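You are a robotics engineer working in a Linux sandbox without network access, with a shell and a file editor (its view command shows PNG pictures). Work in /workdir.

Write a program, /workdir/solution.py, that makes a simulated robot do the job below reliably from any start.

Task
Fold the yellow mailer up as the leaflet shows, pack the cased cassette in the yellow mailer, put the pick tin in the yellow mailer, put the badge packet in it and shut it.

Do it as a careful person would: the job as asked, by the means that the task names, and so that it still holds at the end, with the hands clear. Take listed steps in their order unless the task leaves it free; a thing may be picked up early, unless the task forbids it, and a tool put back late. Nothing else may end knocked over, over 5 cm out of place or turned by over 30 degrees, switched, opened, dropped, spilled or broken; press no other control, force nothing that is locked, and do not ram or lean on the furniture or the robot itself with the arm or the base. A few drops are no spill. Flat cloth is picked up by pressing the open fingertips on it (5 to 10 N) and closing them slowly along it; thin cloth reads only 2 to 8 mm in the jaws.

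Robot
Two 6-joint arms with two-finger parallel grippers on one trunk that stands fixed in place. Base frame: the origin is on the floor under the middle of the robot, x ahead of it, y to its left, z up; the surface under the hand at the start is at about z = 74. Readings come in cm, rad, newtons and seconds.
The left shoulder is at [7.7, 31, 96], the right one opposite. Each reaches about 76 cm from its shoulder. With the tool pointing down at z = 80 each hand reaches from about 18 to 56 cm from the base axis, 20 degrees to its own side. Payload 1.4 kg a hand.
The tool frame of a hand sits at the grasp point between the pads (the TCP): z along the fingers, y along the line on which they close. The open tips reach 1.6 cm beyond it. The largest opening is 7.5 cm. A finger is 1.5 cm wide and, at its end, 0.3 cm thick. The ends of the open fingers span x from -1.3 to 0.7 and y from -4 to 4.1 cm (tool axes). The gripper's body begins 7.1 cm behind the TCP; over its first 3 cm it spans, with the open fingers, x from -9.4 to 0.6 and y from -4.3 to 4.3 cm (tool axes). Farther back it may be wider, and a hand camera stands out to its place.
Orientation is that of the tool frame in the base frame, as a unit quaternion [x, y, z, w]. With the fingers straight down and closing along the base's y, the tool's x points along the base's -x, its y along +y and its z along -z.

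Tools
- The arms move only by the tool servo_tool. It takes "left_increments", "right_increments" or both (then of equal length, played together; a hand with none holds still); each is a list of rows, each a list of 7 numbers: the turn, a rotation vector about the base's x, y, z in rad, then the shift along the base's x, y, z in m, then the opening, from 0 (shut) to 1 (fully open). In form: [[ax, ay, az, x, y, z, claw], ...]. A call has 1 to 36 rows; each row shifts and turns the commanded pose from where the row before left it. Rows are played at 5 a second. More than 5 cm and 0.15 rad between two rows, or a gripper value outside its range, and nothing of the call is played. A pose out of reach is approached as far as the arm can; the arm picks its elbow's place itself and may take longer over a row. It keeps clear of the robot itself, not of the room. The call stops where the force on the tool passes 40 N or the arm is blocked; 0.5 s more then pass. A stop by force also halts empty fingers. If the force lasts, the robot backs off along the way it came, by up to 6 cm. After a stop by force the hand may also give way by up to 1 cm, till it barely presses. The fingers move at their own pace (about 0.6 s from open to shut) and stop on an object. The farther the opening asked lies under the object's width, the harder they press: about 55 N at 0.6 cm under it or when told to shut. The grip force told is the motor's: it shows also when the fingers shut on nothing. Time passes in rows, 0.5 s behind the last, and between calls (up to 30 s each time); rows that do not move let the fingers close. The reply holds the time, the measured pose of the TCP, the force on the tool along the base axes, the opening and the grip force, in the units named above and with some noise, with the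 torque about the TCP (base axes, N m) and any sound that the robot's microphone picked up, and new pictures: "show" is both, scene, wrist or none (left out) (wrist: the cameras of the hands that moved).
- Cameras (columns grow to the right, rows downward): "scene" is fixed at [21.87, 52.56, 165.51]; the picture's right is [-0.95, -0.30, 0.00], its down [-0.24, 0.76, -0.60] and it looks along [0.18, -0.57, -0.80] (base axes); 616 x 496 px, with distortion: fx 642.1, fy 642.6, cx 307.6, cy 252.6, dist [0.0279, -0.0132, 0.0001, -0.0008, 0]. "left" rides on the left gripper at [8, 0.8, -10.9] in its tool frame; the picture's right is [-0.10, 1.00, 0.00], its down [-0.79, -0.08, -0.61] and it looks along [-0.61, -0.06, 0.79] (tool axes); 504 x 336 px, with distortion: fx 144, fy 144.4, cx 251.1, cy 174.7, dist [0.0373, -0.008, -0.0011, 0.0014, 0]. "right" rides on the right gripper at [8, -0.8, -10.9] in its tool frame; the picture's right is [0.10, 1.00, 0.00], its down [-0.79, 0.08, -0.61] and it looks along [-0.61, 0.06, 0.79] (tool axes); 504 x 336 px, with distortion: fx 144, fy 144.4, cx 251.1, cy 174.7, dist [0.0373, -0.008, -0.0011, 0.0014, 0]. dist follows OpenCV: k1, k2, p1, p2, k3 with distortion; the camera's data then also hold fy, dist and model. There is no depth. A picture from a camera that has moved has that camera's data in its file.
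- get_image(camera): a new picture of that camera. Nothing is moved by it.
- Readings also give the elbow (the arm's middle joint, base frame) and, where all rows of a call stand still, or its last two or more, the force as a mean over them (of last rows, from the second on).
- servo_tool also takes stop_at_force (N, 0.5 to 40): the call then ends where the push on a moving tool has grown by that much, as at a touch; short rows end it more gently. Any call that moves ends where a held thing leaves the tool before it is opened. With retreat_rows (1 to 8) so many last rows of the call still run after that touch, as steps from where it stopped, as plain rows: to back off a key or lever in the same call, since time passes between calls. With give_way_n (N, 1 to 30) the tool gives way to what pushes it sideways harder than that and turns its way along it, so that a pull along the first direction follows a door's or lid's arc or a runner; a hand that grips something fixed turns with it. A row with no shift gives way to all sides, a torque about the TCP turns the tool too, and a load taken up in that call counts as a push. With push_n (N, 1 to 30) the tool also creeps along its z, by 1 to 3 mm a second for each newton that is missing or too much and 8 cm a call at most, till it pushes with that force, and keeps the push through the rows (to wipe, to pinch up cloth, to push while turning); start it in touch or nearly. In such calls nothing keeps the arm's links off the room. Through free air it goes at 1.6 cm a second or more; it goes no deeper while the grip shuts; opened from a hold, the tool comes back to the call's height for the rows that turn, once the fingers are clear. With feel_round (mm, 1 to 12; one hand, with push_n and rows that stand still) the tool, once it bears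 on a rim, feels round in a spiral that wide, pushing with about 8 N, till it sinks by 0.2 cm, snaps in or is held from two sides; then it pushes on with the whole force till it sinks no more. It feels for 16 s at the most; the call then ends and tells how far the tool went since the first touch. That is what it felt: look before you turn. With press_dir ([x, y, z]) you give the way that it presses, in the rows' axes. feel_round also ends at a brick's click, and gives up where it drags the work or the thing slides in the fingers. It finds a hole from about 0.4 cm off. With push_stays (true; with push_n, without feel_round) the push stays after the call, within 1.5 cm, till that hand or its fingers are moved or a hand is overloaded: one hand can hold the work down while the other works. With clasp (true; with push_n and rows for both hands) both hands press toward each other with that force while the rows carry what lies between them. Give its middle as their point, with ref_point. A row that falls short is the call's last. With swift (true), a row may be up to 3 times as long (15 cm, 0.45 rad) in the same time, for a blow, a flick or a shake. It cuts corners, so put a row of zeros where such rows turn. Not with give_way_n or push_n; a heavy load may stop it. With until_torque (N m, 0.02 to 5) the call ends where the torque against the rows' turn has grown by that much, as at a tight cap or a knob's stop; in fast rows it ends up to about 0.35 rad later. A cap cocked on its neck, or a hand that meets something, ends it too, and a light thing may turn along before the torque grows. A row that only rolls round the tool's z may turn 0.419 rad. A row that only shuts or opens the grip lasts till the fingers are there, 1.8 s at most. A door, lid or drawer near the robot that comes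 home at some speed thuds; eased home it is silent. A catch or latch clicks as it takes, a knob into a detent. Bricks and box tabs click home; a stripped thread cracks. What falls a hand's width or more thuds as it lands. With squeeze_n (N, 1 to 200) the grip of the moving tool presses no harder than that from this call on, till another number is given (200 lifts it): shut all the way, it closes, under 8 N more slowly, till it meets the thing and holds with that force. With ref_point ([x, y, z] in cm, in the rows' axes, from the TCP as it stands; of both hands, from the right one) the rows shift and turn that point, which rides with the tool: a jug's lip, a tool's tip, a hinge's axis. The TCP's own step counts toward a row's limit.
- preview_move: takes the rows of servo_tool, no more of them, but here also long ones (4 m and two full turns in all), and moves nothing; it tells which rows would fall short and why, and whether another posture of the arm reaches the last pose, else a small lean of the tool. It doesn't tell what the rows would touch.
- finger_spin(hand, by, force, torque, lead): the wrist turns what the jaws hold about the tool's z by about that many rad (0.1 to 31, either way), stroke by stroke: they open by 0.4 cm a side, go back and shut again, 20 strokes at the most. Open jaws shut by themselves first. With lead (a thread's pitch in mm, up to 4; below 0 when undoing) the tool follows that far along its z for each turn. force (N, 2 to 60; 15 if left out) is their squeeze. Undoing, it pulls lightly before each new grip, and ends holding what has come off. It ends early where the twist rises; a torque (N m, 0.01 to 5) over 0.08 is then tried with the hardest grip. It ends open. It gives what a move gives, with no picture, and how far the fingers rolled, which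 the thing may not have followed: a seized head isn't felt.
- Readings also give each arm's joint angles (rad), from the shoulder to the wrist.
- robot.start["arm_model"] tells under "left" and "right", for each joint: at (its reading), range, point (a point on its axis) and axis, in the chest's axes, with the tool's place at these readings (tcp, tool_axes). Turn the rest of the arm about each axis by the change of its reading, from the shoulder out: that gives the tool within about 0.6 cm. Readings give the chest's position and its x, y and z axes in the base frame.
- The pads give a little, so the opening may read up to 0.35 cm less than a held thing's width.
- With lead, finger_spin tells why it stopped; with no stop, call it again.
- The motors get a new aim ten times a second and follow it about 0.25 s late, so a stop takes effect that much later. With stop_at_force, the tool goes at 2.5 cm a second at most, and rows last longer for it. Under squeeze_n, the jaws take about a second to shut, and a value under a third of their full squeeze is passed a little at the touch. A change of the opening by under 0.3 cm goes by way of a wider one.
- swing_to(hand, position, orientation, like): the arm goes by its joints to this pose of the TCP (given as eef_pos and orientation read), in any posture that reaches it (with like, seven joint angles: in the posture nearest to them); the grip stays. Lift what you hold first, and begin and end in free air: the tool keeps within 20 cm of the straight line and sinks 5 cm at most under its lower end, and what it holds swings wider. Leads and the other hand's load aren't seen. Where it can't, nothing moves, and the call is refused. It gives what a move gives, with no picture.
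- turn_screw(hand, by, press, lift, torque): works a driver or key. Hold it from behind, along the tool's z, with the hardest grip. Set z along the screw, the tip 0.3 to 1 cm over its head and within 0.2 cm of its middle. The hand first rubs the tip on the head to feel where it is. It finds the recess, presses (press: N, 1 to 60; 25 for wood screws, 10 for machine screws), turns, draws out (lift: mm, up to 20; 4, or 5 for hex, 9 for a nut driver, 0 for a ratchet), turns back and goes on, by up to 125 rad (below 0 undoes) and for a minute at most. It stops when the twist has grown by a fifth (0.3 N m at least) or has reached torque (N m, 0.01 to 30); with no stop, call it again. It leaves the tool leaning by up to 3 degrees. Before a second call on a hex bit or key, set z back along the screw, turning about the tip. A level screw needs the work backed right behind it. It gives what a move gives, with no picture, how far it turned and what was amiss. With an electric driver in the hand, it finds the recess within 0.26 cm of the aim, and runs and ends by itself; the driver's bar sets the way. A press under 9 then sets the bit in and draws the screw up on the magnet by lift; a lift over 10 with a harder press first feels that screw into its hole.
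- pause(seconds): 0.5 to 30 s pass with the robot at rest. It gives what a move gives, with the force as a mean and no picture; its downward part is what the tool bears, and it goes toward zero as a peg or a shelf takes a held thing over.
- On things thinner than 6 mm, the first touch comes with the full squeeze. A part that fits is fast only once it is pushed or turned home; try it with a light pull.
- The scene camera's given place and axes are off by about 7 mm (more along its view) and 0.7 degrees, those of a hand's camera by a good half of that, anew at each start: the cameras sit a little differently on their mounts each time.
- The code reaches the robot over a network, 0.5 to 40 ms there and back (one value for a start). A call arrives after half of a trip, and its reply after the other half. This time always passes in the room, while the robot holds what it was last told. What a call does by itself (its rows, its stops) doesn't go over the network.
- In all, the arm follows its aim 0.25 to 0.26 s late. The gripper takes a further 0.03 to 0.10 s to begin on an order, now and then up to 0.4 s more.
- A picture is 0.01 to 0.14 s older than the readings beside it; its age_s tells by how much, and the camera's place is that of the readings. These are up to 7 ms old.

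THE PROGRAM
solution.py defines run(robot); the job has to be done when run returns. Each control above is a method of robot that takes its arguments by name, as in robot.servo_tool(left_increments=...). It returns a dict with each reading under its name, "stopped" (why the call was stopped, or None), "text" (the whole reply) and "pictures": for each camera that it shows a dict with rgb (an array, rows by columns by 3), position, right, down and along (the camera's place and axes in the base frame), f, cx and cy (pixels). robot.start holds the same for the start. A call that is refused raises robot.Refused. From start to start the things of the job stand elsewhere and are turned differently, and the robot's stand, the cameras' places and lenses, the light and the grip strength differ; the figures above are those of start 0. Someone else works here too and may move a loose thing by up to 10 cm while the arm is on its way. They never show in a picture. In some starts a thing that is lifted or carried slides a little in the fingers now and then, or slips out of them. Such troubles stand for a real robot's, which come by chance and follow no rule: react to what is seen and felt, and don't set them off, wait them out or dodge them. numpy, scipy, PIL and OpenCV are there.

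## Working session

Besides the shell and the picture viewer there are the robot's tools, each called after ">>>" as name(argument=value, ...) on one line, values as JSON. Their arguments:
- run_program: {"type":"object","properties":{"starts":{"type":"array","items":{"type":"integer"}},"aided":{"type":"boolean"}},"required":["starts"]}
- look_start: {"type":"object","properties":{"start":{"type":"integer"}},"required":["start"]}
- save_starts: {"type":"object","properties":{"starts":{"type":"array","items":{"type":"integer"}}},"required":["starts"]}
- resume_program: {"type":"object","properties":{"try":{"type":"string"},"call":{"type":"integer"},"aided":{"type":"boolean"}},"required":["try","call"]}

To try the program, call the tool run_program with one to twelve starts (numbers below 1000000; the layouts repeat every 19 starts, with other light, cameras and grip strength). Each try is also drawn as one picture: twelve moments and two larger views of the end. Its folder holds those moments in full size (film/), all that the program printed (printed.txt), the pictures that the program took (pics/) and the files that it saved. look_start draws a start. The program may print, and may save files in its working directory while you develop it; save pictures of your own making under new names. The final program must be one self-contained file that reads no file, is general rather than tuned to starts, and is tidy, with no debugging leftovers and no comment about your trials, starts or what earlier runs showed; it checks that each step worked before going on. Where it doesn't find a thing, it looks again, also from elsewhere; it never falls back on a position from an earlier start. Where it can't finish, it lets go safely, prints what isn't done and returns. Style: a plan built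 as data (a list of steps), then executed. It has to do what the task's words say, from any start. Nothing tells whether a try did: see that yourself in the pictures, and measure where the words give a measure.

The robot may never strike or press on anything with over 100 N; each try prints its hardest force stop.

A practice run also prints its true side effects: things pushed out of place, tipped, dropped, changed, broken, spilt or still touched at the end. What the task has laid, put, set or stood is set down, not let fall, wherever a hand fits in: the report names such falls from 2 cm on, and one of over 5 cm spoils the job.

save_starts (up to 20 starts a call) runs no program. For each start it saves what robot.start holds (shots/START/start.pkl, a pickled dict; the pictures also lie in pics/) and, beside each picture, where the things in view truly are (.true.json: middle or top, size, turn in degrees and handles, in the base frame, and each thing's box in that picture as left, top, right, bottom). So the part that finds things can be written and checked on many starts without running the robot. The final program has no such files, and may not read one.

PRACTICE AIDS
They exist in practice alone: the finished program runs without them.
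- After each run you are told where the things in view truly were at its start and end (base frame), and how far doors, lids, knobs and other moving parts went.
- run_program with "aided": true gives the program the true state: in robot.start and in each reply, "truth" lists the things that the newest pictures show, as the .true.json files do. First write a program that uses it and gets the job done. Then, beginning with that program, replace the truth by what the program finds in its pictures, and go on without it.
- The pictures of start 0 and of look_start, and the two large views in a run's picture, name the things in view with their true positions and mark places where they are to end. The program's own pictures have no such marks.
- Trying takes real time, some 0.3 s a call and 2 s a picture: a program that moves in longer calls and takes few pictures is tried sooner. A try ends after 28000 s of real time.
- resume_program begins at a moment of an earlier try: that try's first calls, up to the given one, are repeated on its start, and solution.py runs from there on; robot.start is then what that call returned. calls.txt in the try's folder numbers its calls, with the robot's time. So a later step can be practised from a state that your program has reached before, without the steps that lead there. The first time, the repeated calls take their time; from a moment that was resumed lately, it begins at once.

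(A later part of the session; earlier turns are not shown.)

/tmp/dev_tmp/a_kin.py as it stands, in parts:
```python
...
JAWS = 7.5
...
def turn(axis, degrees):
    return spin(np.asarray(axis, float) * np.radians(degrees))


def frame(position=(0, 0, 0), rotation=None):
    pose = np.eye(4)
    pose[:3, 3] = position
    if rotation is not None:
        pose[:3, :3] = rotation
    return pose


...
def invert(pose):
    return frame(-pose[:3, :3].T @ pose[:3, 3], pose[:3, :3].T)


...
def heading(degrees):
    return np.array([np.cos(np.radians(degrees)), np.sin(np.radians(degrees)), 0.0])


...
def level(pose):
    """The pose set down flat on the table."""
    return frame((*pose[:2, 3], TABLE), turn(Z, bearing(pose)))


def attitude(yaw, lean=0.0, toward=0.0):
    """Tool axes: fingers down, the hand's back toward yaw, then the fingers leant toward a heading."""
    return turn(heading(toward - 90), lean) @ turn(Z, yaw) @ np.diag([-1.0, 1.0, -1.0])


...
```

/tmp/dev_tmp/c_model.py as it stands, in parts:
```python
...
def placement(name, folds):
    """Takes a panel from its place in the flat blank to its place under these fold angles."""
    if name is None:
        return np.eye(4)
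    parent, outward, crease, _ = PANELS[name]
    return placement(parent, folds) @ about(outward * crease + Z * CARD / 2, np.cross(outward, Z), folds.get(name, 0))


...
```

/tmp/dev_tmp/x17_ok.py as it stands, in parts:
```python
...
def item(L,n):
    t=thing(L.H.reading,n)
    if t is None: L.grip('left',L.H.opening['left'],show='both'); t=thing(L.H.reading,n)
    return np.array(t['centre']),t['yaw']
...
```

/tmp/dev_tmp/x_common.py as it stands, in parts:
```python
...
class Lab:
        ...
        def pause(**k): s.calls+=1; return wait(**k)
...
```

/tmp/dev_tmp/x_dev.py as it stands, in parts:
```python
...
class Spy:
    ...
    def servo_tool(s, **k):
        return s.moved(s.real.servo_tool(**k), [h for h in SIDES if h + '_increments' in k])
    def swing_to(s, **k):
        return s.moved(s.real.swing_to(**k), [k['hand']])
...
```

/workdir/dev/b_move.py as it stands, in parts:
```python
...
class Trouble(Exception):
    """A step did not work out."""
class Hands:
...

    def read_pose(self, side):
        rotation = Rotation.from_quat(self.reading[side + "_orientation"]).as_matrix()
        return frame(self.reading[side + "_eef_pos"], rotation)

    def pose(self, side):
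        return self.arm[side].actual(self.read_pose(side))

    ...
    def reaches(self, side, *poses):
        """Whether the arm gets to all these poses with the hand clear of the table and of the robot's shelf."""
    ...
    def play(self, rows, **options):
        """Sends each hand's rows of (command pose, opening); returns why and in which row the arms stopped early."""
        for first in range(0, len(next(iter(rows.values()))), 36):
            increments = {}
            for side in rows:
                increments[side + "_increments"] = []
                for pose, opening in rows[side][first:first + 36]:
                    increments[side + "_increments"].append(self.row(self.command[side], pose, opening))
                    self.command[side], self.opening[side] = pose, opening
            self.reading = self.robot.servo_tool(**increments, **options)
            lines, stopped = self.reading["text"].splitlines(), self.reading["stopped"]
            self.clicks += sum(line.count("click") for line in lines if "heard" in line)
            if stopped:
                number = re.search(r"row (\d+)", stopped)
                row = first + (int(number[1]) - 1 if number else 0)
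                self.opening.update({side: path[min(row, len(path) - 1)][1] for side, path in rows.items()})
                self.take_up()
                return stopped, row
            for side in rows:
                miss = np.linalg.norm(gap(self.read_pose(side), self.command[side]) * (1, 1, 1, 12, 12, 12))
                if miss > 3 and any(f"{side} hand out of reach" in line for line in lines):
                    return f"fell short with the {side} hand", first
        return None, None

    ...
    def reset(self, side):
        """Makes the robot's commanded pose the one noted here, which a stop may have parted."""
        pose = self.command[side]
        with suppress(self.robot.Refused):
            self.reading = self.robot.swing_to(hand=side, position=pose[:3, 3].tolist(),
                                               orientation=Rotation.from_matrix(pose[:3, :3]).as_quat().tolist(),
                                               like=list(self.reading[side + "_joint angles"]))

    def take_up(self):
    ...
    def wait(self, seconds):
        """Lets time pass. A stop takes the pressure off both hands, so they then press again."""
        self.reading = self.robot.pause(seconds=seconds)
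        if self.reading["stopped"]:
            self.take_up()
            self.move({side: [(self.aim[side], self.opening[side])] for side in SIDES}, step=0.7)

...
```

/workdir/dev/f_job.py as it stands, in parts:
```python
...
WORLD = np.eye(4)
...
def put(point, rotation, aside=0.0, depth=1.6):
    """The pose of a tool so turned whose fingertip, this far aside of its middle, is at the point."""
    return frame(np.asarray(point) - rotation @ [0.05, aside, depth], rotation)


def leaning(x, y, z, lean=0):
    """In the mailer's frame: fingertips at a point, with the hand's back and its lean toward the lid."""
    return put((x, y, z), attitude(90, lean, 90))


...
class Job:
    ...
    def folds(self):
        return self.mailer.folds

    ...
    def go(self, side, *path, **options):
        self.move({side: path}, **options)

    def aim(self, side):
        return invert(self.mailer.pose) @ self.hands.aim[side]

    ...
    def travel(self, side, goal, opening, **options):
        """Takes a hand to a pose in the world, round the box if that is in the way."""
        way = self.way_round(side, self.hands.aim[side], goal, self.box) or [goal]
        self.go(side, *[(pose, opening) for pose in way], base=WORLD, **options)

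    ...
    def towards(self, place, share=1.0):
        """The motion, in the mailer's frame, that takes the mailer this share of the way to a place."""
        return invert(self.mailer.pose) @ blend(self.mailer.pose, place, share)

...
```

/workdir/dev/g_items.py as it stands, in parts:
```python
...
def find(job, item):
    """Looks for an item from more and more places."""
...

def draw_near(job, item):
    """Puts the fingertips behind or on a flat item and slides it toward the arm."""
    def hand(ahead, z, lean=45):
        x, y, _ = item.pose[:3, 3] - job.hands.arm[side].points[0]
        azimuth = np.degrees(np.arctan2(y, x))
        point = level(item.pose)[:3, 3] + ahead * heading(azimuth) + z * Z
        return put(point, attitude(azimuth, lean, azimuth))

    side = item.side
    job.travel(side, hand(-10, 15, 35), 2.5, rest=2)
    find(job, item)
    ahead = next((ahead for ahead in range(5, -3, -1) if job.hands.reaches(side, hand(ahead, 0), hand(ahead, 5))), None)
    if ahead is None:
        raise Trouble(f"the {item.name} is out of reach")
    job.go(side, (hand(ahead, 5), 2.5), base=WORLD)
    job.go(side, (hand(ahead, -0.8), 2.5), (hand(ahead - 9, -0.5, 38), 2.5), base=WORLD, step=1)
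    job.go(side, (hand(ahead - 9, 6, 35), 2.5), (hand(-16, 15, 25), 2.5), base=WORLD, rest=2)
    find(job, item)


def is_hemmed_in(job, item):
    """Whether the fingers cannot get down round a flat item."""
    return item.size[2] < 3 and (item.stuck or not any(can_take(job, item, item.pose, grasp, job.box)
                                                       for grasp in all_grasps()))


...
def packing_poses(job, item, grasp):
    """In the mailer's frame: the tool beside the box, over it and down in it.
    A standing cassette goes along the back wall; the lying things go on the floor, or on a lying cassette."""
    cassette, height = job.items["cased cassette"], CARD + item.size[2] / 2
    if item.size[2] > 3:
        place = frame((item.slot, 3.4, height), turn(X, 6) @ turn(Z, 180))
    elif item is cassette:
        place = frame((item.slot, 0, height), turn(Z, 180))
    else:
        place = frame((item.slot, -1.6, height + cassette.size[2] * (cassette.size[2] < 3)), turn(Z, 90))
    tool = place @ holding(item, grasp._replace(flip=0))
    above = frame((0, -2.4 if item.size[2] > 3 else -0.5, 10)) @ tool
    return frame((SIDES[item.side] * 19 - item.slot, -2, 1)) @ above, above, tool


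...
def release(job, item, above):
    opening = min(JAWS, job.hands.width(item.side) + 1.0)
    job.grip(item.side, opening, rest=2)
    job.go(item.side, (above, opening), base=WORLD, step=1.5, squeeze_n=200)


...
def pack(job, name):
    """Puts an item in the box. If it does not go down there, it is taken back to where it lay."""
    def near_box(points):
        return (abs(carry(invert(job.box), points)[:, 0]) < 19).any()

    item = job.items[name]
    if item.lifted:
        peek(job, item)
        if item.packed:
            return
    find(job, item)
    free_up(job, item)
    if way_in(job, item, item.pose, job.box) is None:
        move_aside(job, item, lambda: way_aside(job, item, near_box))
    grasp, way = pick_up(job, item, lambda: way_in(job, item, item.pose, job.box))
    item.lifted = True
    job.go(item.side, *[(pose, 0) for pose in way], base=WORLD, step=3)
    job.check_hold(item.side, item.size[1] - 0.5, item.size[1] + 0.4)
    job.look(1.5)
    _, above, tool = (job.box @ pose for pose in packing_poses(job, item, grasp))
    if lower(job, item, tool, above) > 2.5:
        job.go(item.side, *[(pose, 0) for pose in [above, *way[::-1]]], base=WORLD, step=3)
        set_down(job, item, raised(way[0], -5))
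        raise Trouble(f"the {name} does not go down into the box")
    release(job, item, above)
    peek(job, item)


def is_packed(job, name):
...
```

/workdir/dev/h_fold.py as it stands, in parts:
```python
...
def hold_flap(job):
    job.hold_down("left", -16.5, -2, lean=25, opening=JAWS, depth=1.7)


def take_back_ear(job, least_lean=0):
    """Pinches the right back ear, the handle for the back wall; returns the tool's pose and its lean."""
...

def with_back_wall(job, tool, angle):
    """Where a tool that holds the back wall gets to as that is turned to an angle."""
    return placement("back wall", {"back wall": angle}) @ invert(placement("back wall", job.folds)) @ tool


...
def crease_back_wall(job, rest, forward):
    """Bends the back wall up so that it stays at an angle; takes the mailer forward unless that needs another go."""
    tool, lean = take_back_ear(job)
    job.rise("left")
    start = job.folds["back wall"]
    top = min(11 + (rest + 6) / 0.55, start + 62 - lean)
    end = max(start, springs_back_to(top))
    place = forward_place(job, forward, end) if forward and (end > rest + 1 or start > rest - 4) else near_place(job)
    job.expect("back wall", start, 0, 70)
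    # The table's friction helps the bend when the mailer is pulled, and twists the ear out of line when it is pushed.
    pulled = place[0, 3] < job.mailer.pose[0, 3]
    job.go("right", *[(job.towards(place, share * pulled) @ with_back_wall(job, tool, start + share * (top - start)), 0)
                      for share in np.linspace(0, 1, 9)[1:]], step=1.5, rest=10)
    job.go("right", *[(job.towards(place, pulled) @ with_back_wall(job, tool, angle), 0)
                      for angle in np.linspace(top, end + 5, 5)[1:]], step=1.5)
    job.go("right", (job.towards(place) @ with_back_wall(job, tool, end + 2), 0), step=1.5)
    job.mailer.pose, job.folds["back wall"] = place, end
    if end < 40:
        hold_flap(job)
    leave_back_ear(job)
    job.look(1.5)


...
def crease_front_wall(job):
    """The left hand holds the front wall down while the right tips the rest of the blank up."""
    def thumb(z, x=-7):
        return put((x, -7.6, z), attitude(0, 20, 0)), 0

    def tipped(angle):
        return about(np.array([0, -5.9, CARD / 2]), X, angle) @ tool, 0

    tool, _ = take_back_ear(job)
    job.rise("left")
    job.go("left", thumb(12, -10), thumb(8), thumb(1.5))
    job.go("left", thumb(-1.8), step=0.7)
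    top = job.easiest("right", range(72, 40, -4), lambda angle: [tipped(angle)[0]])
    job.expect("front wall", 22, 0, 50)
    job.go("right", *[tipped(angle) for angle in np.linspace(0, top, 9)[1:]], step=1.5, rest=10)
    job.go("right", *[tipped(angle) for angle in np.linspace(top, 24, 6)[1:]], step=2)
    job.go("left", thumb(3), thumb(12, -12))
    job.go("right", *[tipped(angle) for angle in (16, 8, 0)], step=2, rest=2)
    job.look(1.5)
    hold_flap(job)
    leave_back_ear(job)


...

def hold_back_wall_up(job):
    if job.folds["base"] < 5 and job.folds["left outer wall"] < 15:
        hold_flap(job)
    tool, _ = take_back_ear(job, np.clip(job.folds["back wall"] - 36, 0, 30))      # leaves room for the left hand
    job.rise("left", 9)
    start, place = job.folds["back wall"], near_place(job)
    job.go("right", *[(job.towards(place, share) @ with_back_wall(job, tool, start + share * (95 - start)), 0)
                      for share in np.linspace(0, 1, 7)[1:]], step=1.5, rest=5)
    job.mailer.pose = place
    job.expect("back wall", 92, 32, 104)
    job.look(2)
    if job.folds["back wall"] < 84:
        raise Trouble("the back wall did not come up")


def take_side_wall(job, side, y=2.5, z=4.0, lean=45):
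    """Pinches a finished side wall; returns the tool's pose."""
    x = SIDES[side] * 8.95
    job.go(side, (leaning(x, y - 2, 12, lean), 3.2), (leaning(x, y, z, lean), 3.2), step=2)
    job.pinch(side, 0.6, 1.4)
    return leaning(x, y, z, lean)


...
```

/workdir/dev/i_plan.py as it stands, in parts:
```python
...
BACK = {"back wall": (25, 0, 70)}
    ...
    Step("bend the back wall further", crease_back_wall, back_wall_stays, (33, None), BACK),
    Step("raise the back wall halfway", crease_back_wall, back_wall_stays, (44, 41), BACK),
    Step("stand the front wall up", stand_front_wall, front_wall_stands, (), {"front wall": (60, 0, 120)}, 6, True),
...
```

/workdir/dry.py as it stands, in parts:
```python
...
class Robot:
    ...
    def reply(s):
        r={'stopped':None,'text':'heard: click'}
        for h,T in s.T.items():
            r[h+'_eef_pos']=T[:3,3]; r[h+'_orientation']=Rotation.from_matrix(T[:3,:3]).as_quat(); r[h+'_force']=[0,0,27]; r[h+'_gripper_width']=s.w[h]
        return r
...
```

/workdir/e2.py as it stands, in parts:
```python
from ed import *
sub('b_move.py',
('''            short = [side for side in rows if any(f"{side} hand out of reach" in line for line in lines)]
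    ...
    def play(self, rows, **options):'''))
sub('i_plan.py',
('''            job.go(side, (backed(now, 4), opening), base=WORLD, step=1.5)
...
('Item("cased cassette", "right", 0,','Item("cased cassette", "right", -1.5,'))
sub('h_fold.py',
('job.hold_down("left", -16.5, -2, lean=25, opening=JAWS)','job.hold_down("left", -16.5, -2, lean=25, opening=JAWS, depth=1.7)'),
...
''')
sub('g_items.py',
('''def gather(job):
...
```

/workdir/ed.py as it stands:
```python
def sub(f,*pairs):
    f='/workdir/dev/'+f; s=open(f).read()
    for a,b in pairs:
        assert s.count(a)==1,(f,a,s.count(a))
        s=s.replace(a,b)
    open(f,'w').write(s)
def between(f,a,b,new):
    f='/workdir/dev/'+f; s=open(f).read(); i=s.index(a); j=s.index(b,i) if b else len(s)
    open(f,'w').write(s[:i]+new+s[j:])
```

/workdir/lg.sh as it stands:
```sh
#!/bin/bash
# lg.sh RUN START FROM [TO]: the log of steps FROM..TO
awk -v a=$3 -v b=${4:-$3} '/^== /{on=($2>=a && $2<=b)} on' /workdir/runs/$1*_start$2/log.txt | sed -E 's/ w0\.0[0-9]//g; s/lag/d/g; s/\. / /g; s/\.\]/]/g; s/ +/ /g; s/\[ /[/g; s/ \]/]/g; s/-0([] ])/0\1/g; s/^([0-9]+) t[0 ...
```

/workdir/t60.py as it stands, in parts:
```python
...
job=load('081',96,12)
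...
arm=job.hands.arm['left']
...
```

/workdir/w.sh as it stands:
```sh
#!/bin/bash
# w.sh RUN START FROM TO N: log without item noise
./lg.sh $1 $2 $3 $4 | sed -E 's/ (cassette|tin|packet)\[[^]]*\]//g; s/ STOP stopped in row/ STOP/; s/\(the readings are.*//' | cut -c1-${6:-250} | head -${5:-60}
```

```bash
cd /workdir; cat > /tmp/e.py <<'E'
exec(open('/workdir/ed.py').read())
sub('b_move.py',
 ('''    def read_pose(self, side):''','''    def listen(self, reply):
        """Counts the clicks that a reply tells of, and hands it on."""
        self.clicks += sum(line.count("click") for line in reply["text"].splitlines() if "heard" in line)
        return reply

    def read_pose(self, side):'''),
 ('''            self.reading = self.robot.servo_tool(**increments, **options)
            lines, stopped = self.reading["text"].splitlines(), self.reading["stopped"]
            self.clicks += sum(line.count("click") for line in lines if "heard" in line)
''','''            self.reading = self.listen(self.robot.servo_tool(**increments, **options))
            stopped = self.reading["stopped"]
'''),
 ('''if miss > 3 and any(f"{side} hand out of reach" in line for line in lines):''','''if miss > 3 and f"{side} hand out of reach" in self.reading["text"]:'''),
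 ('''        pose = self.command[side]
        with suppress(self.robot.Refused):
            self.reading = self.robot.swing_to(hand=side, position=pose[:3, 3].tolist(),
                                               orientation=Rotation.from_matrix(pose[:3, :3]).as_quat().tolist(),
                                               like=list(self.reading[side + "_joint angles"]))
''','''        position, orientation = self.command[side][:3, 3], Rotation.from_matrix(self.command[side][:3, :3]).as_quat()
        with suppress(self.robot.Refused):
            self.reading = self.listen(self.robot.swing_to(
                hand=side, position=position.tolist(), orientation=orientation.tolist(),
                like=list(self.reading[side + "_joint angles"])))
'''),
 ('self.reading = self.robot.pause(seconds=seconds)','self.reading = self.listen(self.robot.pause(seconds=seconds))'),
)
sub('h_fold.py',
 ('lean=25, opening=JAWS, depth=1.7)','lean=25, opening=JAWS, depth=1.4)'),
 ('''def with_back_wall(job, tool, angle):
    """Where a tool that holds the back wall gets to as that is turned to an angle."""
    return placement("back wall", {"back wall": angle}) @ invert(placement("back wall", job.folds)) @ tool
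''','''def with_back_wall(job, tool, angle, opened=0):
    """Where a tool that holds the right back ear gets to as the wall is turned to an angle and the ear is opened."""
    ear = "right back ear"
    return placement(ear, {"back wall": angle, ear: job.folds[ear] - opened}) @ invert(placement(ear, job.folds)) @ tool
'''),
 ('''    tool, _ = take_back_ear(job, np.clip(job.folds["back wall"] - 36, 0, 30))      # leaves room for the left hand
''','''    tool, _ = take_back_ear(job, np.clip(job.folds["back wall"] - 36, 0, 30))
'''),
 ('''def hold_back_wall_up(job):
''','''def hold_back_wall_up(job):
    """The right hand holds the wall upright by its ear, leant and turned out to leave room for the left one."""
'''),
 ('''    job.go("right", *[(job.towards(place, share) @ with_back_wall(job, tool, start + share * (95 - start)), 0)
''','''    job.go("right", *[(job.towards(place, share) @ with_back_wall(job, tool, start + share * (95 - start), 9 * share), 0)
'''),
 ('return put((x, -7.6, z), attitude(0, 20, 0)), 0','return put((x, -7.6, z), turn(X, 15) @ attitude(0, 20, 0)), 0'),
 ('range(72, 40, -4), lambda angle: [tipped','range(60, 40, -4), lambda angle: [tipped'),
 ('''for share in np.linspace(0, 1, 9)[1:]], step=1.5, rest=10)
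    job.go("right", *[(job.towards(place, pulled)''','''for share in np.linspace(0, 1, 9)[1:]], step=1.5, rest=15)
    job.go("right", *[(job.towards(place, pulled)'''),
 ('''    job.go(side, (leaning(x, y - 2, 12, lean), 3.2), (leaning(x, y, z, lean), 3.2), step=2)
''','''    job.go(side, (leaning(x, y - 2, 11, lean), 3.4), step=3)
    job.go(side, (leaning(x, y, z, lean), 3.4), step=1.5)
'''),
)
sub('i_plan.py',('(44, 41), BACK','(42, 41), BACK'))
between('g_items.py','def draw_near(job, item):','def is_hemmed_in','''def draw_near(job, item):
    """Hooks the shut fingers behind a flat item and slides it toward the arm. Rolled on its side, the hand reaches farthest."""
    def hand(ahead, z, lean, roll=90):
        x, y, _ = item.pose[:3, 3] - job.hands.arm[side].points[0]
        azimuth = np.degrees(np.arctan2(y, x))
        point = level(item.pose)[:3, 3] + ahead * heading(azimuth) + z * Z
        return put(point, attitude(azimuth + roll, lean, azimuth))

    side = item.side
    job.travel(side, hand(-10, 15, 35, 0), 0, rest=2)
    find(job, item)
    ways = ([hand(ahead, 6, lean), hand(ahead, 0.5, lean), hand(-2, 0.4, 42), hand(-1, 7, 42)]
            for ahead in np.arange(6.5, 0, -0.5) for lean in (45, 52, 58))
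    above, *rest = next((way for way in ways if job.hands.reaches(side, *way)), [None])
    if above is None:
        raise Trouble(f"the {item.name} is out of reach")
    job.go(side, (above, 0), base=WORLD)
    job.go(side, *[(pose, 0) for pose in rest], base=WORLD, step=1)
    job.go(side, (hand(-16, 15, 25, 0), 4), base=WORLD, rest=2)
    find(job, item)


''')
E
python3 /tmp/e.py; sed -i 's/^    R=job.hands.pose(.right.); /    R=job.hands.pose("right"); R=job.mailer.pose@about(np.array([9,5.9,0]),Z,9)@invert(job.mailer.pose)@R; /' t61.py; python3 t61.py | cut -c1-70; ./dr.sh
```

```text
081 105 bw0 33 M [37.4  4.8] -100 lean 56 zx -0.29 gap 4.9 24 [-2.9 -6
081 76 bw0 32 M [37.  -5.8] -97 lean 55 zx -0.22 gap 2.5 17 [ 2.3  3.6
081 78 bw0 34 M [38.4 -5.4] -97 lean 54 zx -0.21 gap 2.5 17 [ 2.1  3.6
081 80 bw0 33 M [36.1 -3.5] -92 lean 54 zx -0.14 gap 1.3 17 [ 3.8  3. 
081 85 bw0 31 M [35.8 -6.2] -90 lean 58 zx -0.11 gap -0.2 17 [ 4.1  2.
081 92 bw0 31 M [36.5 -6.2] -90 lean 57 zx -0.13 gap 0.2 16 [ 1.3 -0.9
081 93 bw0 35 M [36.1  0.3] -93 lean 52 zx -0.15 gap -1.1 16 [ 0.9 -0.
084 114 bw0 31 M [35.8 -5.8] -91 lean 58 zx -0.12 gap -0.1 17 [ 4.2  2
084 115 bw0 38 M [37.2  2.2] -91 lean 57 zx -0.14 gap -2.3 16 [ 0.8 -0
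084 117 bw0 33 M [36.1 -3.8] -92 lean 55 zx -0.15 gap -0.3 16 [ 1.7 -0
084 119 bw0 31 M [35.6 -6. ] -90 lean 58 zx -0.12 gap -0.6 17 [ 4.6  2
084 120 bw0 32 M [35.6 -3.9] -90 lean 56 zx -0.11 gap -0.3 17 [ 4.   3
084 121 bw0 31 M [36.  -5.7] -94 lean 57 zx -0.17 gap 0.3 17 [ 4.1  2.
084 125 bw0 32 M [36.2 -3.7] -94 lean 56 zx -0.16 gap 0.7 17 [ 3.5  2.
084 126 bw0 32 M [36.1 -4. ] -92 lean 56 zx -0.14 gap 0.9 17 [ 4.   2.
084 127 bw0 33 M [35.8  0.1] -88 lean 56 zx -0.09 gap 0.5 16 [ 0.5  0.
084 129 bw0 32 M [36.  2.] -91 lean 56 zx -0.12 gap 1.4 16 [-0.4  0.7 
084 132 bw0 35 M [35.6 -4.3] -90 lean 53 zx -0.11 gap -2.8 17 [ 4.2  0
0 x 21.0 1752 real mid -6 [3cas [45 -39]->[36 -39]] [3tin [65 20]->[60 17] lean 40] [7cas [36 -39]->[48 -36]] 
1 x 30.0 1686 real mid 2 [3cas [44 -31]->[37 -32]] [7cas [37 -32]->[52 -30]] 
2 x 31.0 1870 real DRAW[69 10] mid -6 [3cas [56 -41]->[38 -40] lean 15] [3tin [47 21]->[37 27]] [3pac [63 12]->[60 18] lean 40] [7cas [39 -41]->[49 -37]] 
3 x 16.5 1745 real mid -6 [3pac [37 21]->[24 24]] [3tin [40 9]->[53 21]] 
4 x 14.5 1771 real mid -4 [3cas [52 -38]->[32 -38] lean 15] [3pac [28 20]->[51 27]] [3tin [49 8]->[56 17] lean 15] [7cas [33 -38]->[46 -34]] 
5 x 20.5 1664 real mid -6 [3pac [51 20]->[51 26]] [7cas [35 -38]->[51 -34]] 
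6 x 17.0 1734 real mid -4 [3cas [50 -36]->[34 -36]] [3tin [27 22]->[28 28]] [7cas [34 -36]->[46 -36]] 
7 x 26.5 1720 real mid -6 [3tin [45 19]->[33 26]] [3pac [34 5]->[58 20]] 
8 x 29.5 1684 real mid 2 [3cas [57 -31]->[36 -32] lean 30] [7cas [37 -32]->[52 -30]] 
9 x 25.0 1684 real mid -6 [3pac [42 17]->[31 26]] [3tin [51 10]->[58 21] lean 15] 
10 x 15.0 1725 real mid 4 [3cas [44 -30]->[31 -28]] [3pac [34 33]->[34 36]] [7cas [31 -28]->[46 -28]] 
11 x 23.0 1770 real mid -4 [3cas [49 -35]->[36 -36]] [3tin [42 25]->[43 27]] [3pac [33 21]->[30 26]] [7cas [36 -36]->[51 -33]] 
12 x 20.0 1694 real mid -4 [3cas [41 -32]->[27 -33]] [7cas [27 -33]->[52 -33]] 
13 x 18.0 1701 real mid 0 [3pac [22 34]->[24 32] lean 20] [3tin [50 20]->[55 27]] 
14 x 30.5 1803 real DRAW[70 14] mid -4 [3pac [51 26]->[51 27]] [3tin [62 14]->[59 18] lean 40] [7cas [47 -42]->[46 -44]] 
15 x 22.5 1688 real mid 2 [3pac [39 22]->[30 32]] [3tin [56 13]->[59 21] lean 30] 
16 x 30.0 1672 real mid -6 [3tin [47 17]->[34 26]] [3pac [38 5]->[60 14] lean 30] 
17 x 15.5 1712 real mid 0 [3pac [33 25]->[51 31]] [3tin [21 13]->[55 20] lean 20] 
18 x 17.0 1672 real mid -4 [3tin [38 18]->[52 27]] [3pac [51 8]->[56 17] lean 15] 
```

```bash
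cd /workdir; for s in 114 125; do ./w.sh 084 $s 23 23 40 170 | tail -17; done; grep -E "lid|tuck" runs/084_start114/printed.txt | head; ls runs/084_start114
```

```text
558 2051>2037 R[-0.6 -2.6 13.9] d[-0.1 0.9 -0.5] F[0 -3 2] w7.51 | tuck=74
559 2051>2037 R[-0.6 -1.7 12.3] d[0 1.6 -0.1] F[4 -8 1] w7.51 | lid=58 tuck=90
560 2051>2037 R[-0.6 -1 11.8] d[0 1.8 0] F[3 -5 2] w7.51 | tuck=101
561 2053>2037 R[-0.6 -1.2 11.3] d[0 1.3 0.2] F[-2 0 2] w5.69 | tuck=113
562 2053>2037 R[-0.7 -1.3 10.7] d[0.1 0.8 0.1] F[-2 -1 3] w5.31 g1 | lid=62 tuck=118
563 2053>2037 R[-0.8 -1.5 10.2] d[0.1 0.3 -0.2] F[0 -1 2] w5.25
564 2053>2037 R[-0.8 -1.7 10.4] d[0.1 -0.1 -1] F[3 -2 2] w5.28 g2 | tuck=114
565 2053>2037 R[-1.1 -1.6 10.1] d[0.5 -0.6 -1.6] F[0 2 5] w5.82 g3 | lid=67 tuck=110
566 2056>2037 R[-1.3 -2 9.9] d[0.6 -0.9 -2] F[0 1 6] w6.37 g3 | tuck=101
567 2056>2037 R[-1.4 -2.8 8.9] d[0.8 -1.8 -1.9] F[1 1 4] w7.50 | lid=82 tuck=92
568 2056>2037 R[-1.6 -3.3 8.2] d[0.9 -2.4 -2.1] F[0 3 6] w7.50 | lid=90 tuck=88 M[39.7 -1.1 74.1 -94 0]
569 2056>2037 R[-1.6 -3.4 8.2] d[0.9 -3.1 -3.4] F[2 5 13] w7.49
570 2059 R[-0.5 -6.5 14.4] d[-0.1 -0.1 0.3] F[1 -1 -2] w7.49 M[37.4 -1.3 74.1 -94 0]
571 2060 L[-14.4 11.9 7.1] d[0.3 -0.7 -0.2] F[0 0 1] w5.48
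572 2061>1051 R[23.4 -4.6 17.1] d[0.2 -0.1 -0.2] F[-2 1 -1] w3.99 L[-18.5 -7.6 16.9] d[0.3 -0.6 -0.1] F[-2 -2 -2] w3.99
 LOOK54 pics..207 ok 0.85/754 1.6s M[37.7 -1.1 73.9 -93.7] err[0.3 0.2 0.3] lid=98(90) tuck=80(88)
# ALL DONE t 770.0
516 2051>2037 R[-0.6 -2.5 13.9] d[-0.1 0.5 -0.5] F[0 -1 2] w7.47 | tuck=75
517 2051>2037 R[-0.6 -1.8 12.3] d[-0.1 1.3 -0.3] F[-1 -2 3] w7.49 g1 | lid=56 tuck=90
518 2051>2037 R[-0.6 -1.1 11.8] d[-0.1 1.5 -0.1] F[2 -4 1] w7.50 | tuck=99
519 2053>2037 R[-0.6 -1.1 11.4] d[-0.1 0.9 -0.1] F[-1 0 2] w5.65 | tuck=112
520 2053>2037 R[-0.7 -1.2 10.8] d[0 0.4 -0.2] F[-1 -1 2] w5.28 | tuck=117
521 2053>2037 R[-0.8 -1.5 10.2] d[0.2 -0.1 -0.4] F[0 1 2] w5.21 g1 | lid=63
522 2053>2037 R[-0.9 -1.7 10.4] d[0.2 -0.5 -1.1] F[2 -2 3] w5.32 g2 | tuck=112
523 2053>2037 R[-1.1 -1.8 9.8] d[0.4 -0.8 -1.5] F[1 1 4] w5.52 g3 | lid=69 tuck=108
524 2056>2037 R[-1.1 -2.1 9.5] d[0.4 -0.8 -1.6] F[2 -3 5] w6.35 | lid=72 tuck=95
525 2056>2037 R[-1.4 -2.6 9.1] d[0.7 -1.8 -1.7] F[1 -2 4] w7.50 | lid=77
526 2056>2037 R[-1.5 -3.3 8.1] d[0.8 -2.4 -1.7] F[1 1 3] w7.50 | lid=88 tuck=89
527 2056>2037 R[-1.6 -3.7 7.2] d[0.9 -2.7 -2.1] F[-1 5 7] w7.50 | lid=96 tuck=82 M[39.5 -1.3 74.1 -92 0]
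528 2059 R[-0.5 -6.4 14.7] d[-0.1 -0.2 0.2] F[-1 2 -2] w7.50 M[38.7 -1.7 74.1 -91 0]
529 2060 L[-14.7 11.4 6.9] d[0.7 -0.2 0] F[2 -7 -1] w5.51
530 2061>1051 R[22.8 -6.2 16.9] d[0.2 -0.1 -0.1] F[0 2 0] w4.00 L[-19.2 -7 17.1] d[0.2 -0.3 -0.1] F[0 0 0] w4.00
 LOOK49 pics..186 ok 0.93/804 1.6s M[39.3 -1.5 73.8 -91.1] err[0.6 0.2 -0.1] lid=96(96) tuck=80(83)
# ALL DONE t 717.9
calls.txt
film
film.png
log.txt
looks.pkl
pics
printed.txt
solution.py
states.pkl
```

```bash
cd /workdir; cat > /tmp/e.py <<'E'
exec(open('/workdir/ed.py').read())
sub('g_items.py',
 ('frame((item.slot, -1.6, height + cassette','frame((item.slot, -1.7, height + cassette'),
 ('''        raise Trouble(f"the {name} does not go down into the box")
    release(job, item, above)
''','''        raise Trouble(f"the {name} does not go down into the box")
    if item.size[2] < 3:        # the tuck flap needs a gap behind the front wall
        job.go(item.side, (frame((0, 1.3, 0)) @ job.aim(item.side), 0), step=0.5)
    release(job, item, above)
'''),
)
E
python3 /tmp/e.py; ./mk.sh dev; cp -r dev /tmp/dev_085; grep -n "def things_to_pack" -A12 dev/e_items.py
```

```text
119:def things_to_pack():
120-    return [Item("cased cassette", "right", -1.5, [(10.9, 1.7, 6.9), (10.9, 6.9, 1.7)], (200, 22, 0.19), 7),
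121-            Item("pick tin", "left", 3.2, [(7.1, 4.7, 1.6)], (-6, 16, 0.27), 0.6),
122-            Item("badge packet", "left", -3.1, [(7.0, 5.0, 1.6)], (145, 53, 0.13), 7)]
123-
124-
125-# ---------------------------------------------------------------- free room on the table
126-
127-class Room:
128-    """A map, in cells of half a cm, of where the table is free of everything but the things of the job."""
129-
130-    CELL, CORNER, SHAPE = 0.5, np.array([10.0, -60.0]), (160, 240)
131-
```

>>> run_program(starts=[134,135,137,141,142,143,147,149,150,151,152,153], aided=true)

```text
start 134: the program ran to its end; ended at 628 s after 521 calls; force stops 0; side effects: none; picture: runs/085_start134/film.png
truly, at the start (base frame, cm): yellow mailer middle [42.7, 8.6, 74.1], turned -105.0 degrees; cased cassette middle [43.9, -31.1, 77.4], turned 5.0 degrees; yellow mailer inside top [43.1, 8.5, 74.3], turned -105.0 degrees; pick tin middle [57.3, 37.4, 74.8], turned 33.0 degrees; badge packet middle [36.1, 37.6, 74.8], turned -1.0 degrees; yellow mailer left front ear middle [36.6, 22.3, 74.1], turned to -0.0 degrees (shut 90.0, open 0.0); yellow mailer right front ear middle [30.7, -0.3, 74.1], turned to -0.0 degrees (shut 90.0, open 0.0); yellow mailer right wall top middle [38.5, -7.8, 74.1], turned to 0.0 degrees (shut 90.0, open 0.0); yellow mailer right inner wall middle [37.5, -11.6, 74.1], turned to 0.0 degrees (shut 90.0, open 0.0); yellow mailer right outer wall middle [39.5, -3.9, 74.1], turned to -0.0 degrees (shut 90.0, open 0.0); yellow mailer front wall middle [33.5, 11.0, 74.1], turned to -0.0 degrees (shut 90.0, open 0.0); yellow mailer left outer wall middle [46.0, 21.2, 74.1], turned to -0.0 degrees (shut 90.0, open 0.0);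 yellow mailer left wall top middle [47.0, 25.1, 74.1], turned to 0.0 degrees (shut 90.0, open 0.0); yellow mailer left inner wall middle [48.0, 28.9, 74.1], turned to 0.0 degrees (shut 90.0, open 0.0); yellow mailer right back ear middle [48.9, -5.0, 74.1], turned to 0.0 degrees (shut 90.0, open 0.0); yellow mailer left back ear middle [54.8, 17.5, 74.1], turned to 0.0 degrees (shut 90.0, open 0.0)
truly, at the end (base frame, cm): yellow mailer middle [39.9, -3.6, 74.1], turned -90.0 degrees; cased cassette middle [51.5, -29.2, 77.4], turned -19.0 degrees; yellow mailer inside top [40.3, -3.6, 74.3], turned -90.0 degrees; pick tin middle [57.3, 37.4, 74.8], turned 33.0 degrees; badge packet middle [36.1, 37.6, 74.8], turned -1.0 degrees; yellow mailer right wall top middle [39.8, -12.6, 81.5], turned to 88.3 degrees (shut 90.0, open 0.0); yellow mailer left wall top middle [39.9, 5.5, 81.5], turned to 87.1 degrees (shut 90.0, open 0.0); yellow mailer right lid wing middle [47.1, -14.5, 87.1], turned to 0.1 degrees (shut 90.0, open 0.0); yellow mailer left lid wing middle [47.3, 7.3, 87.1], turned to -1.2 degrees (shut 90.0, open 0.0); yellow mailer right front ear middle [36.3, -12.5, 77.8], turned to 89.5 degrees (shut 90.0, open 0.0); yellow mailer left front ear middle [36.4, 5.5, 77.8], turned to 89.5 degrees (shut 90.0, open 0.0); yellow mailer right outer wall middle [39.8, -12.9, 77.8], turned to 89.6 degrees (shut 90.0, open 0.0); yellow mailer left outer wall middle [39.9, 5.8, 77.8], turned to 89.6 degrees (shut 90.0, open 0.0); yellow mailer right inner wall middle [39.8, -12.2, 77.9], turned to 91.1 degrees (shut 90.0, open 0.0); yellow mailer left inner wall middle [39.9, 5.1, 77.9], turned to 92.3 degrees (shut 90.0, open 0.0); yellow mailer right back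 ear middle [43.5, -12.6, 77.9], turned to 89.5 degrees (shut 90.0, open 0.0)
truly, parts that move: yellow mailer left front ear turns from 90 (shut) to 0 (open) degrees: -0 at the start, -21 to 164.2 on the way, 89.5 at the end; yellow mailer right front ear turns from 90 (shut) to 0 (open) degrees: -0 at the start, -21 to 164.3 on the way, 89.5 at the end; yellow mailer right wall top turns from 90 (shut) to 0 (open) degrees: 0 at the start, -0.6 to 90.7 on the way, 88.3 at the end; yellow mailer right inner wall turns from 90 (shut) to 0 (open) degrees: 0 at the start, -0.1 to 120.9 on the way, 91.1 at the end; yellow mailer right outer wall turns from 90 (shut) to 0 (open) degrees: -0 at the start, -0.2 to 90.4 on the way, 89.6 at the end; yellow mailer front wall turns from 90 (shut) to 0 (open) degrees: -0 at the start, -0 to 144.1 on the way, 86 at the end; yellow mailer left outer wall turns from 90 (shut) to 0 (open) degrees: -0 at the start, -1.2 to 90.4 on the way, 89.6 at the end; yellow mailer left wall top turns from 90 (shut) to 0 (open) degrees: 0 at the start, -0.2 to 99.5 on the way, 87.1 at the end
Not yet done: bend the back wall further.
Trouble (pack the cased cassette): the cased cassette is not to be seen.
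Not yet done: pack the cased cassette.
Trouble (pack the cased cassette): the cased cassette is not to be seen.
Not yet done: pack the cased cassette.
Trouble (pack the cased cassette): the cased cassette is not to be seen.
Not yet done: pack the cased cassette.
Trouble (pack the cased cassette): the cased cassette is not to be seen.
Not yet done: pack the cased cassette.
Trouble (pack the cased cassette): the cased cassette is not to be seen.
Not yet done: pack the cased cassette.
Trouble (pack the cased cassette): the cased cassette is not to be seen.
Not yet done: pack the cased cassette.
FAILED at 18 pack the cased cassette t 627.6

start 135: the program ran to its end; ended at 769 s after 545 calls; force stops 0; side effects: none; picture: runs/085_start135/film.png
truly, at the start (base frame, cm): yellow mailer middle [39.2, -10.0, 74.1], turned -94.0 degrees; cased cassette middle [56.4, -41.2, 77.4], turned 9.0 degrees; yellow mailer inside top [39.6, -10.0, 74.3], turned -94.0 degrees; pick tin middle [47.0, 20.6, 74.8], turned 130.0 degrees; badge packet middle [68.9, 9.6, 74.8], turned -46.0 degrees; yellow mailer right front ear middle [28.9, -20.9, 74.1], turned to -0.0 degrees (shut 90.0, open 0.0); yellow mailer right outer wall middle [38.2, -23.0, 74.1], turned to -0.0 degrees (shut 90.0, open 0.0); yellow mailer right wall top middle [37.9, -27.0, 74.1], turned to 0.0 degrees (shut 90.0, open 0.0); yellow mailer right inner wall middle [37.6, -30.9, 74.1], turned to 0.0 degrees (shut 90.0, open 0.0); red plug middle [34.4, 37.1, 74.6], turned 0.0 degrees; yellow plug middle [37.4, 36.8, 74.6], turned 0.0 degrees; yellow mailer front wall middle [29.7, -9.3, 74.1], turned to -0.0 degrees (shut 90.0, open 0.0); yellow mailer right back ear middle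 [47.7, -22.3, 74.1], turned to 0.0 degrees (shut 90.0, open 0.0); modular synthesiser middle [53.3, 51.5, 77.1], turned -90.0 degrees; blue plug middle [40.4, 32.7, 74.6], turned 0.0 degrees; yellow mailer back wall middle [48.7, -10.7, 74.1], turned to -0.0 degrees (shut 90.0, open 0.0)
truly, at the end (base frame, cm): pick tin middle [36.9, -4.0, 75.1], turned -179.0 degrees; badge packet middle [36.9, 2.6, 75.1], turned 1.0 degrees; yellow mailer left wall top middle [37.2, 8.3, 81.5], turned to 86.7 degrees (shut 90.0, open 0.0); yellow mailer right wall top middle [37.6, -9.7, 81.5], turned to 88.3 degrees (shut 90.0, open 0.0); yellow mailer left lid wing middle [37.8, 7.6, 79.2], turned to 89.1 degrees (shut 90.0, open 0.0); yellow mailer left front ear middle [33.7, 8.2, 77.9], turned to 89.5 degrees (shut 90.0, open 0.0); yellow mailer left outer wall middle [37.2, 8.7, 77.8], turned to 89.6 degrees (shut 90.0, open 0.0); yellow mailer left inner wall middle [37.2, 7.9, 77.9], turned to 92.8 degrees (shut 90.0, open 0.0); yellow mailer right front ear middle [34.0, -9.8, 77.9], turned to 89.5 degrees (shut 90.0, open 0.0); yellow mailer right lid wing middle [38.1, -8.9, 79.2], turned to 89.1 degrees (shut 90.0, open 0.0); yellow mailer right outer wall middle [37.6, -10.1, 77.8], turned to 89.6 degrees (shut 90.0, open 0.0); yellow mailer right inner wall middle [37.6, -9.3, 77.9], turned to 91.2 degrees (shut 90.0, open 0.0); yellow mailer lid middle [38.2, -0.7, 82.0], turned to 89.7 degrees (shut 90.0, open 0.0); yellow mailer tuck flap middle [32.1, -0.8, 79.2], turned to 87.8 degrees (shut 90.0, open 0.0); blue plug middle [40.4, 32.7, 74.6], turned 0.0 degrees; purple plug middle [43.4, 31.1, 74.6], turned 0.0 degrees
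truly, parts that move: yellow mailer right front ear turns from 90 (shut) to 0 (open) degrees: -0 at the start, -17.8 to 167.5 on the way, 89.5 at the end; yellow mailer right outer wall turns from 90 (shut) to 0 (open) degrees: -0 at the start, -0.2 to 90.4 on the way, 89.6 at the end; yellow mailer right wall top turns from 90 (shut) to 0 (open) degrees: 0 at the start, -0.2 to 97.7 on the way, 88.3 at the end; yellow mailer right inner wall turns from 90 (shut) to 0 (open) degrees: 0 at the start, -0.1 to 116.7 on the way, 91.2 at the end; yellow mailer front wall turns from 90 (shut) to 0 (open) degrees: -0 at the start, -0 to 143 on the way, 85.5 at the end; yellow mailer right back ear turns from 90 (shut) to 0 (open) degrees: 0 at the start, 0 to 172 on the way, 89.5 at the end; yellow mailer back wall turns from 90 (shut) to 0 (open) degrees: -0 at the start, -0.1 to 92.3 on the way, 85 at the end; yellow mailer left outer wall turns from 90 (shut) to 0 (open) degrees: -0 at the start, -0.1 to 90.4 on the way, 89.6 at the end
ALL DONE t 768.7

start 137: the program ran to its end; ended at 833 s after 582 calls; force stops 1, the hardest at 40 N; side effects: none; picture: runs/085_start137/film.png
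truly, at the start (base frame, cm): yellow mailer middle [30.5, -8.9, 74.1], turned -103.0 degrees; cased cassette middle [52.4, -37.8, 77.4], turned 16.0 degrees; yellow mailer inside top [30.9, -9.0, 74.3], turned -103.0 degrees; pick tin middle [49.7, 8.4, 74.8], turned 4.0 degrees; badge packet middle [28.0, 20.5, 74.8], turned -3.0 degrees; yellow mailer left inner wall middle [35.3, 11.5, 74.1], turned to 0.0 degrees (shut 90.0, open 0.0); yellow mailer right back ear middle [37.0, -22.4, 74.1], turned to 0.0 degrees (shut 90.0, open 0.0); yellow mailer left wall top middle [34.4, 7.7, 74.1], turned to 0.0 degrees (shut 90.0, open 0.0); yellow mailer right outer wall middle [27.5, -21.5, 74.1], turned to -0.0 degrees (shut 90.0, open 0.0); yellow mailer left outer wall middle [33.5, 3.8, 74.1], turned to -0.0 degrees (shut 90.0, open 0.0); yellow mailer right wall top middle [26.6, -25.4, 74.1], turned to 0.0 degrees (shut 90.0, open 0.0); yellow mailer back wall middle [39.8, -11.1, 74.1], turned to -0.0 degrees (shut 90.0, open 0.0); yellow mailer left front ear middle [24.0, 4.6, 74.1], turned to -0.0 degrees (shut 90.0, open 0.0); yellow mailer right lid wing middle [46.4, -23.8, 74.1], turned to 0.0 degrees (shut 90.0, open 0.0); yellow mailer right inner wall middle [25.7, -29.2, 74.1], turned to 0.0 degrees (shut 90.0, open 0.0); yellow mailer left back ear middle [42.3, 0.3, 74.1], turned to 0.0 degrees (shut 90.0, open 0.0)
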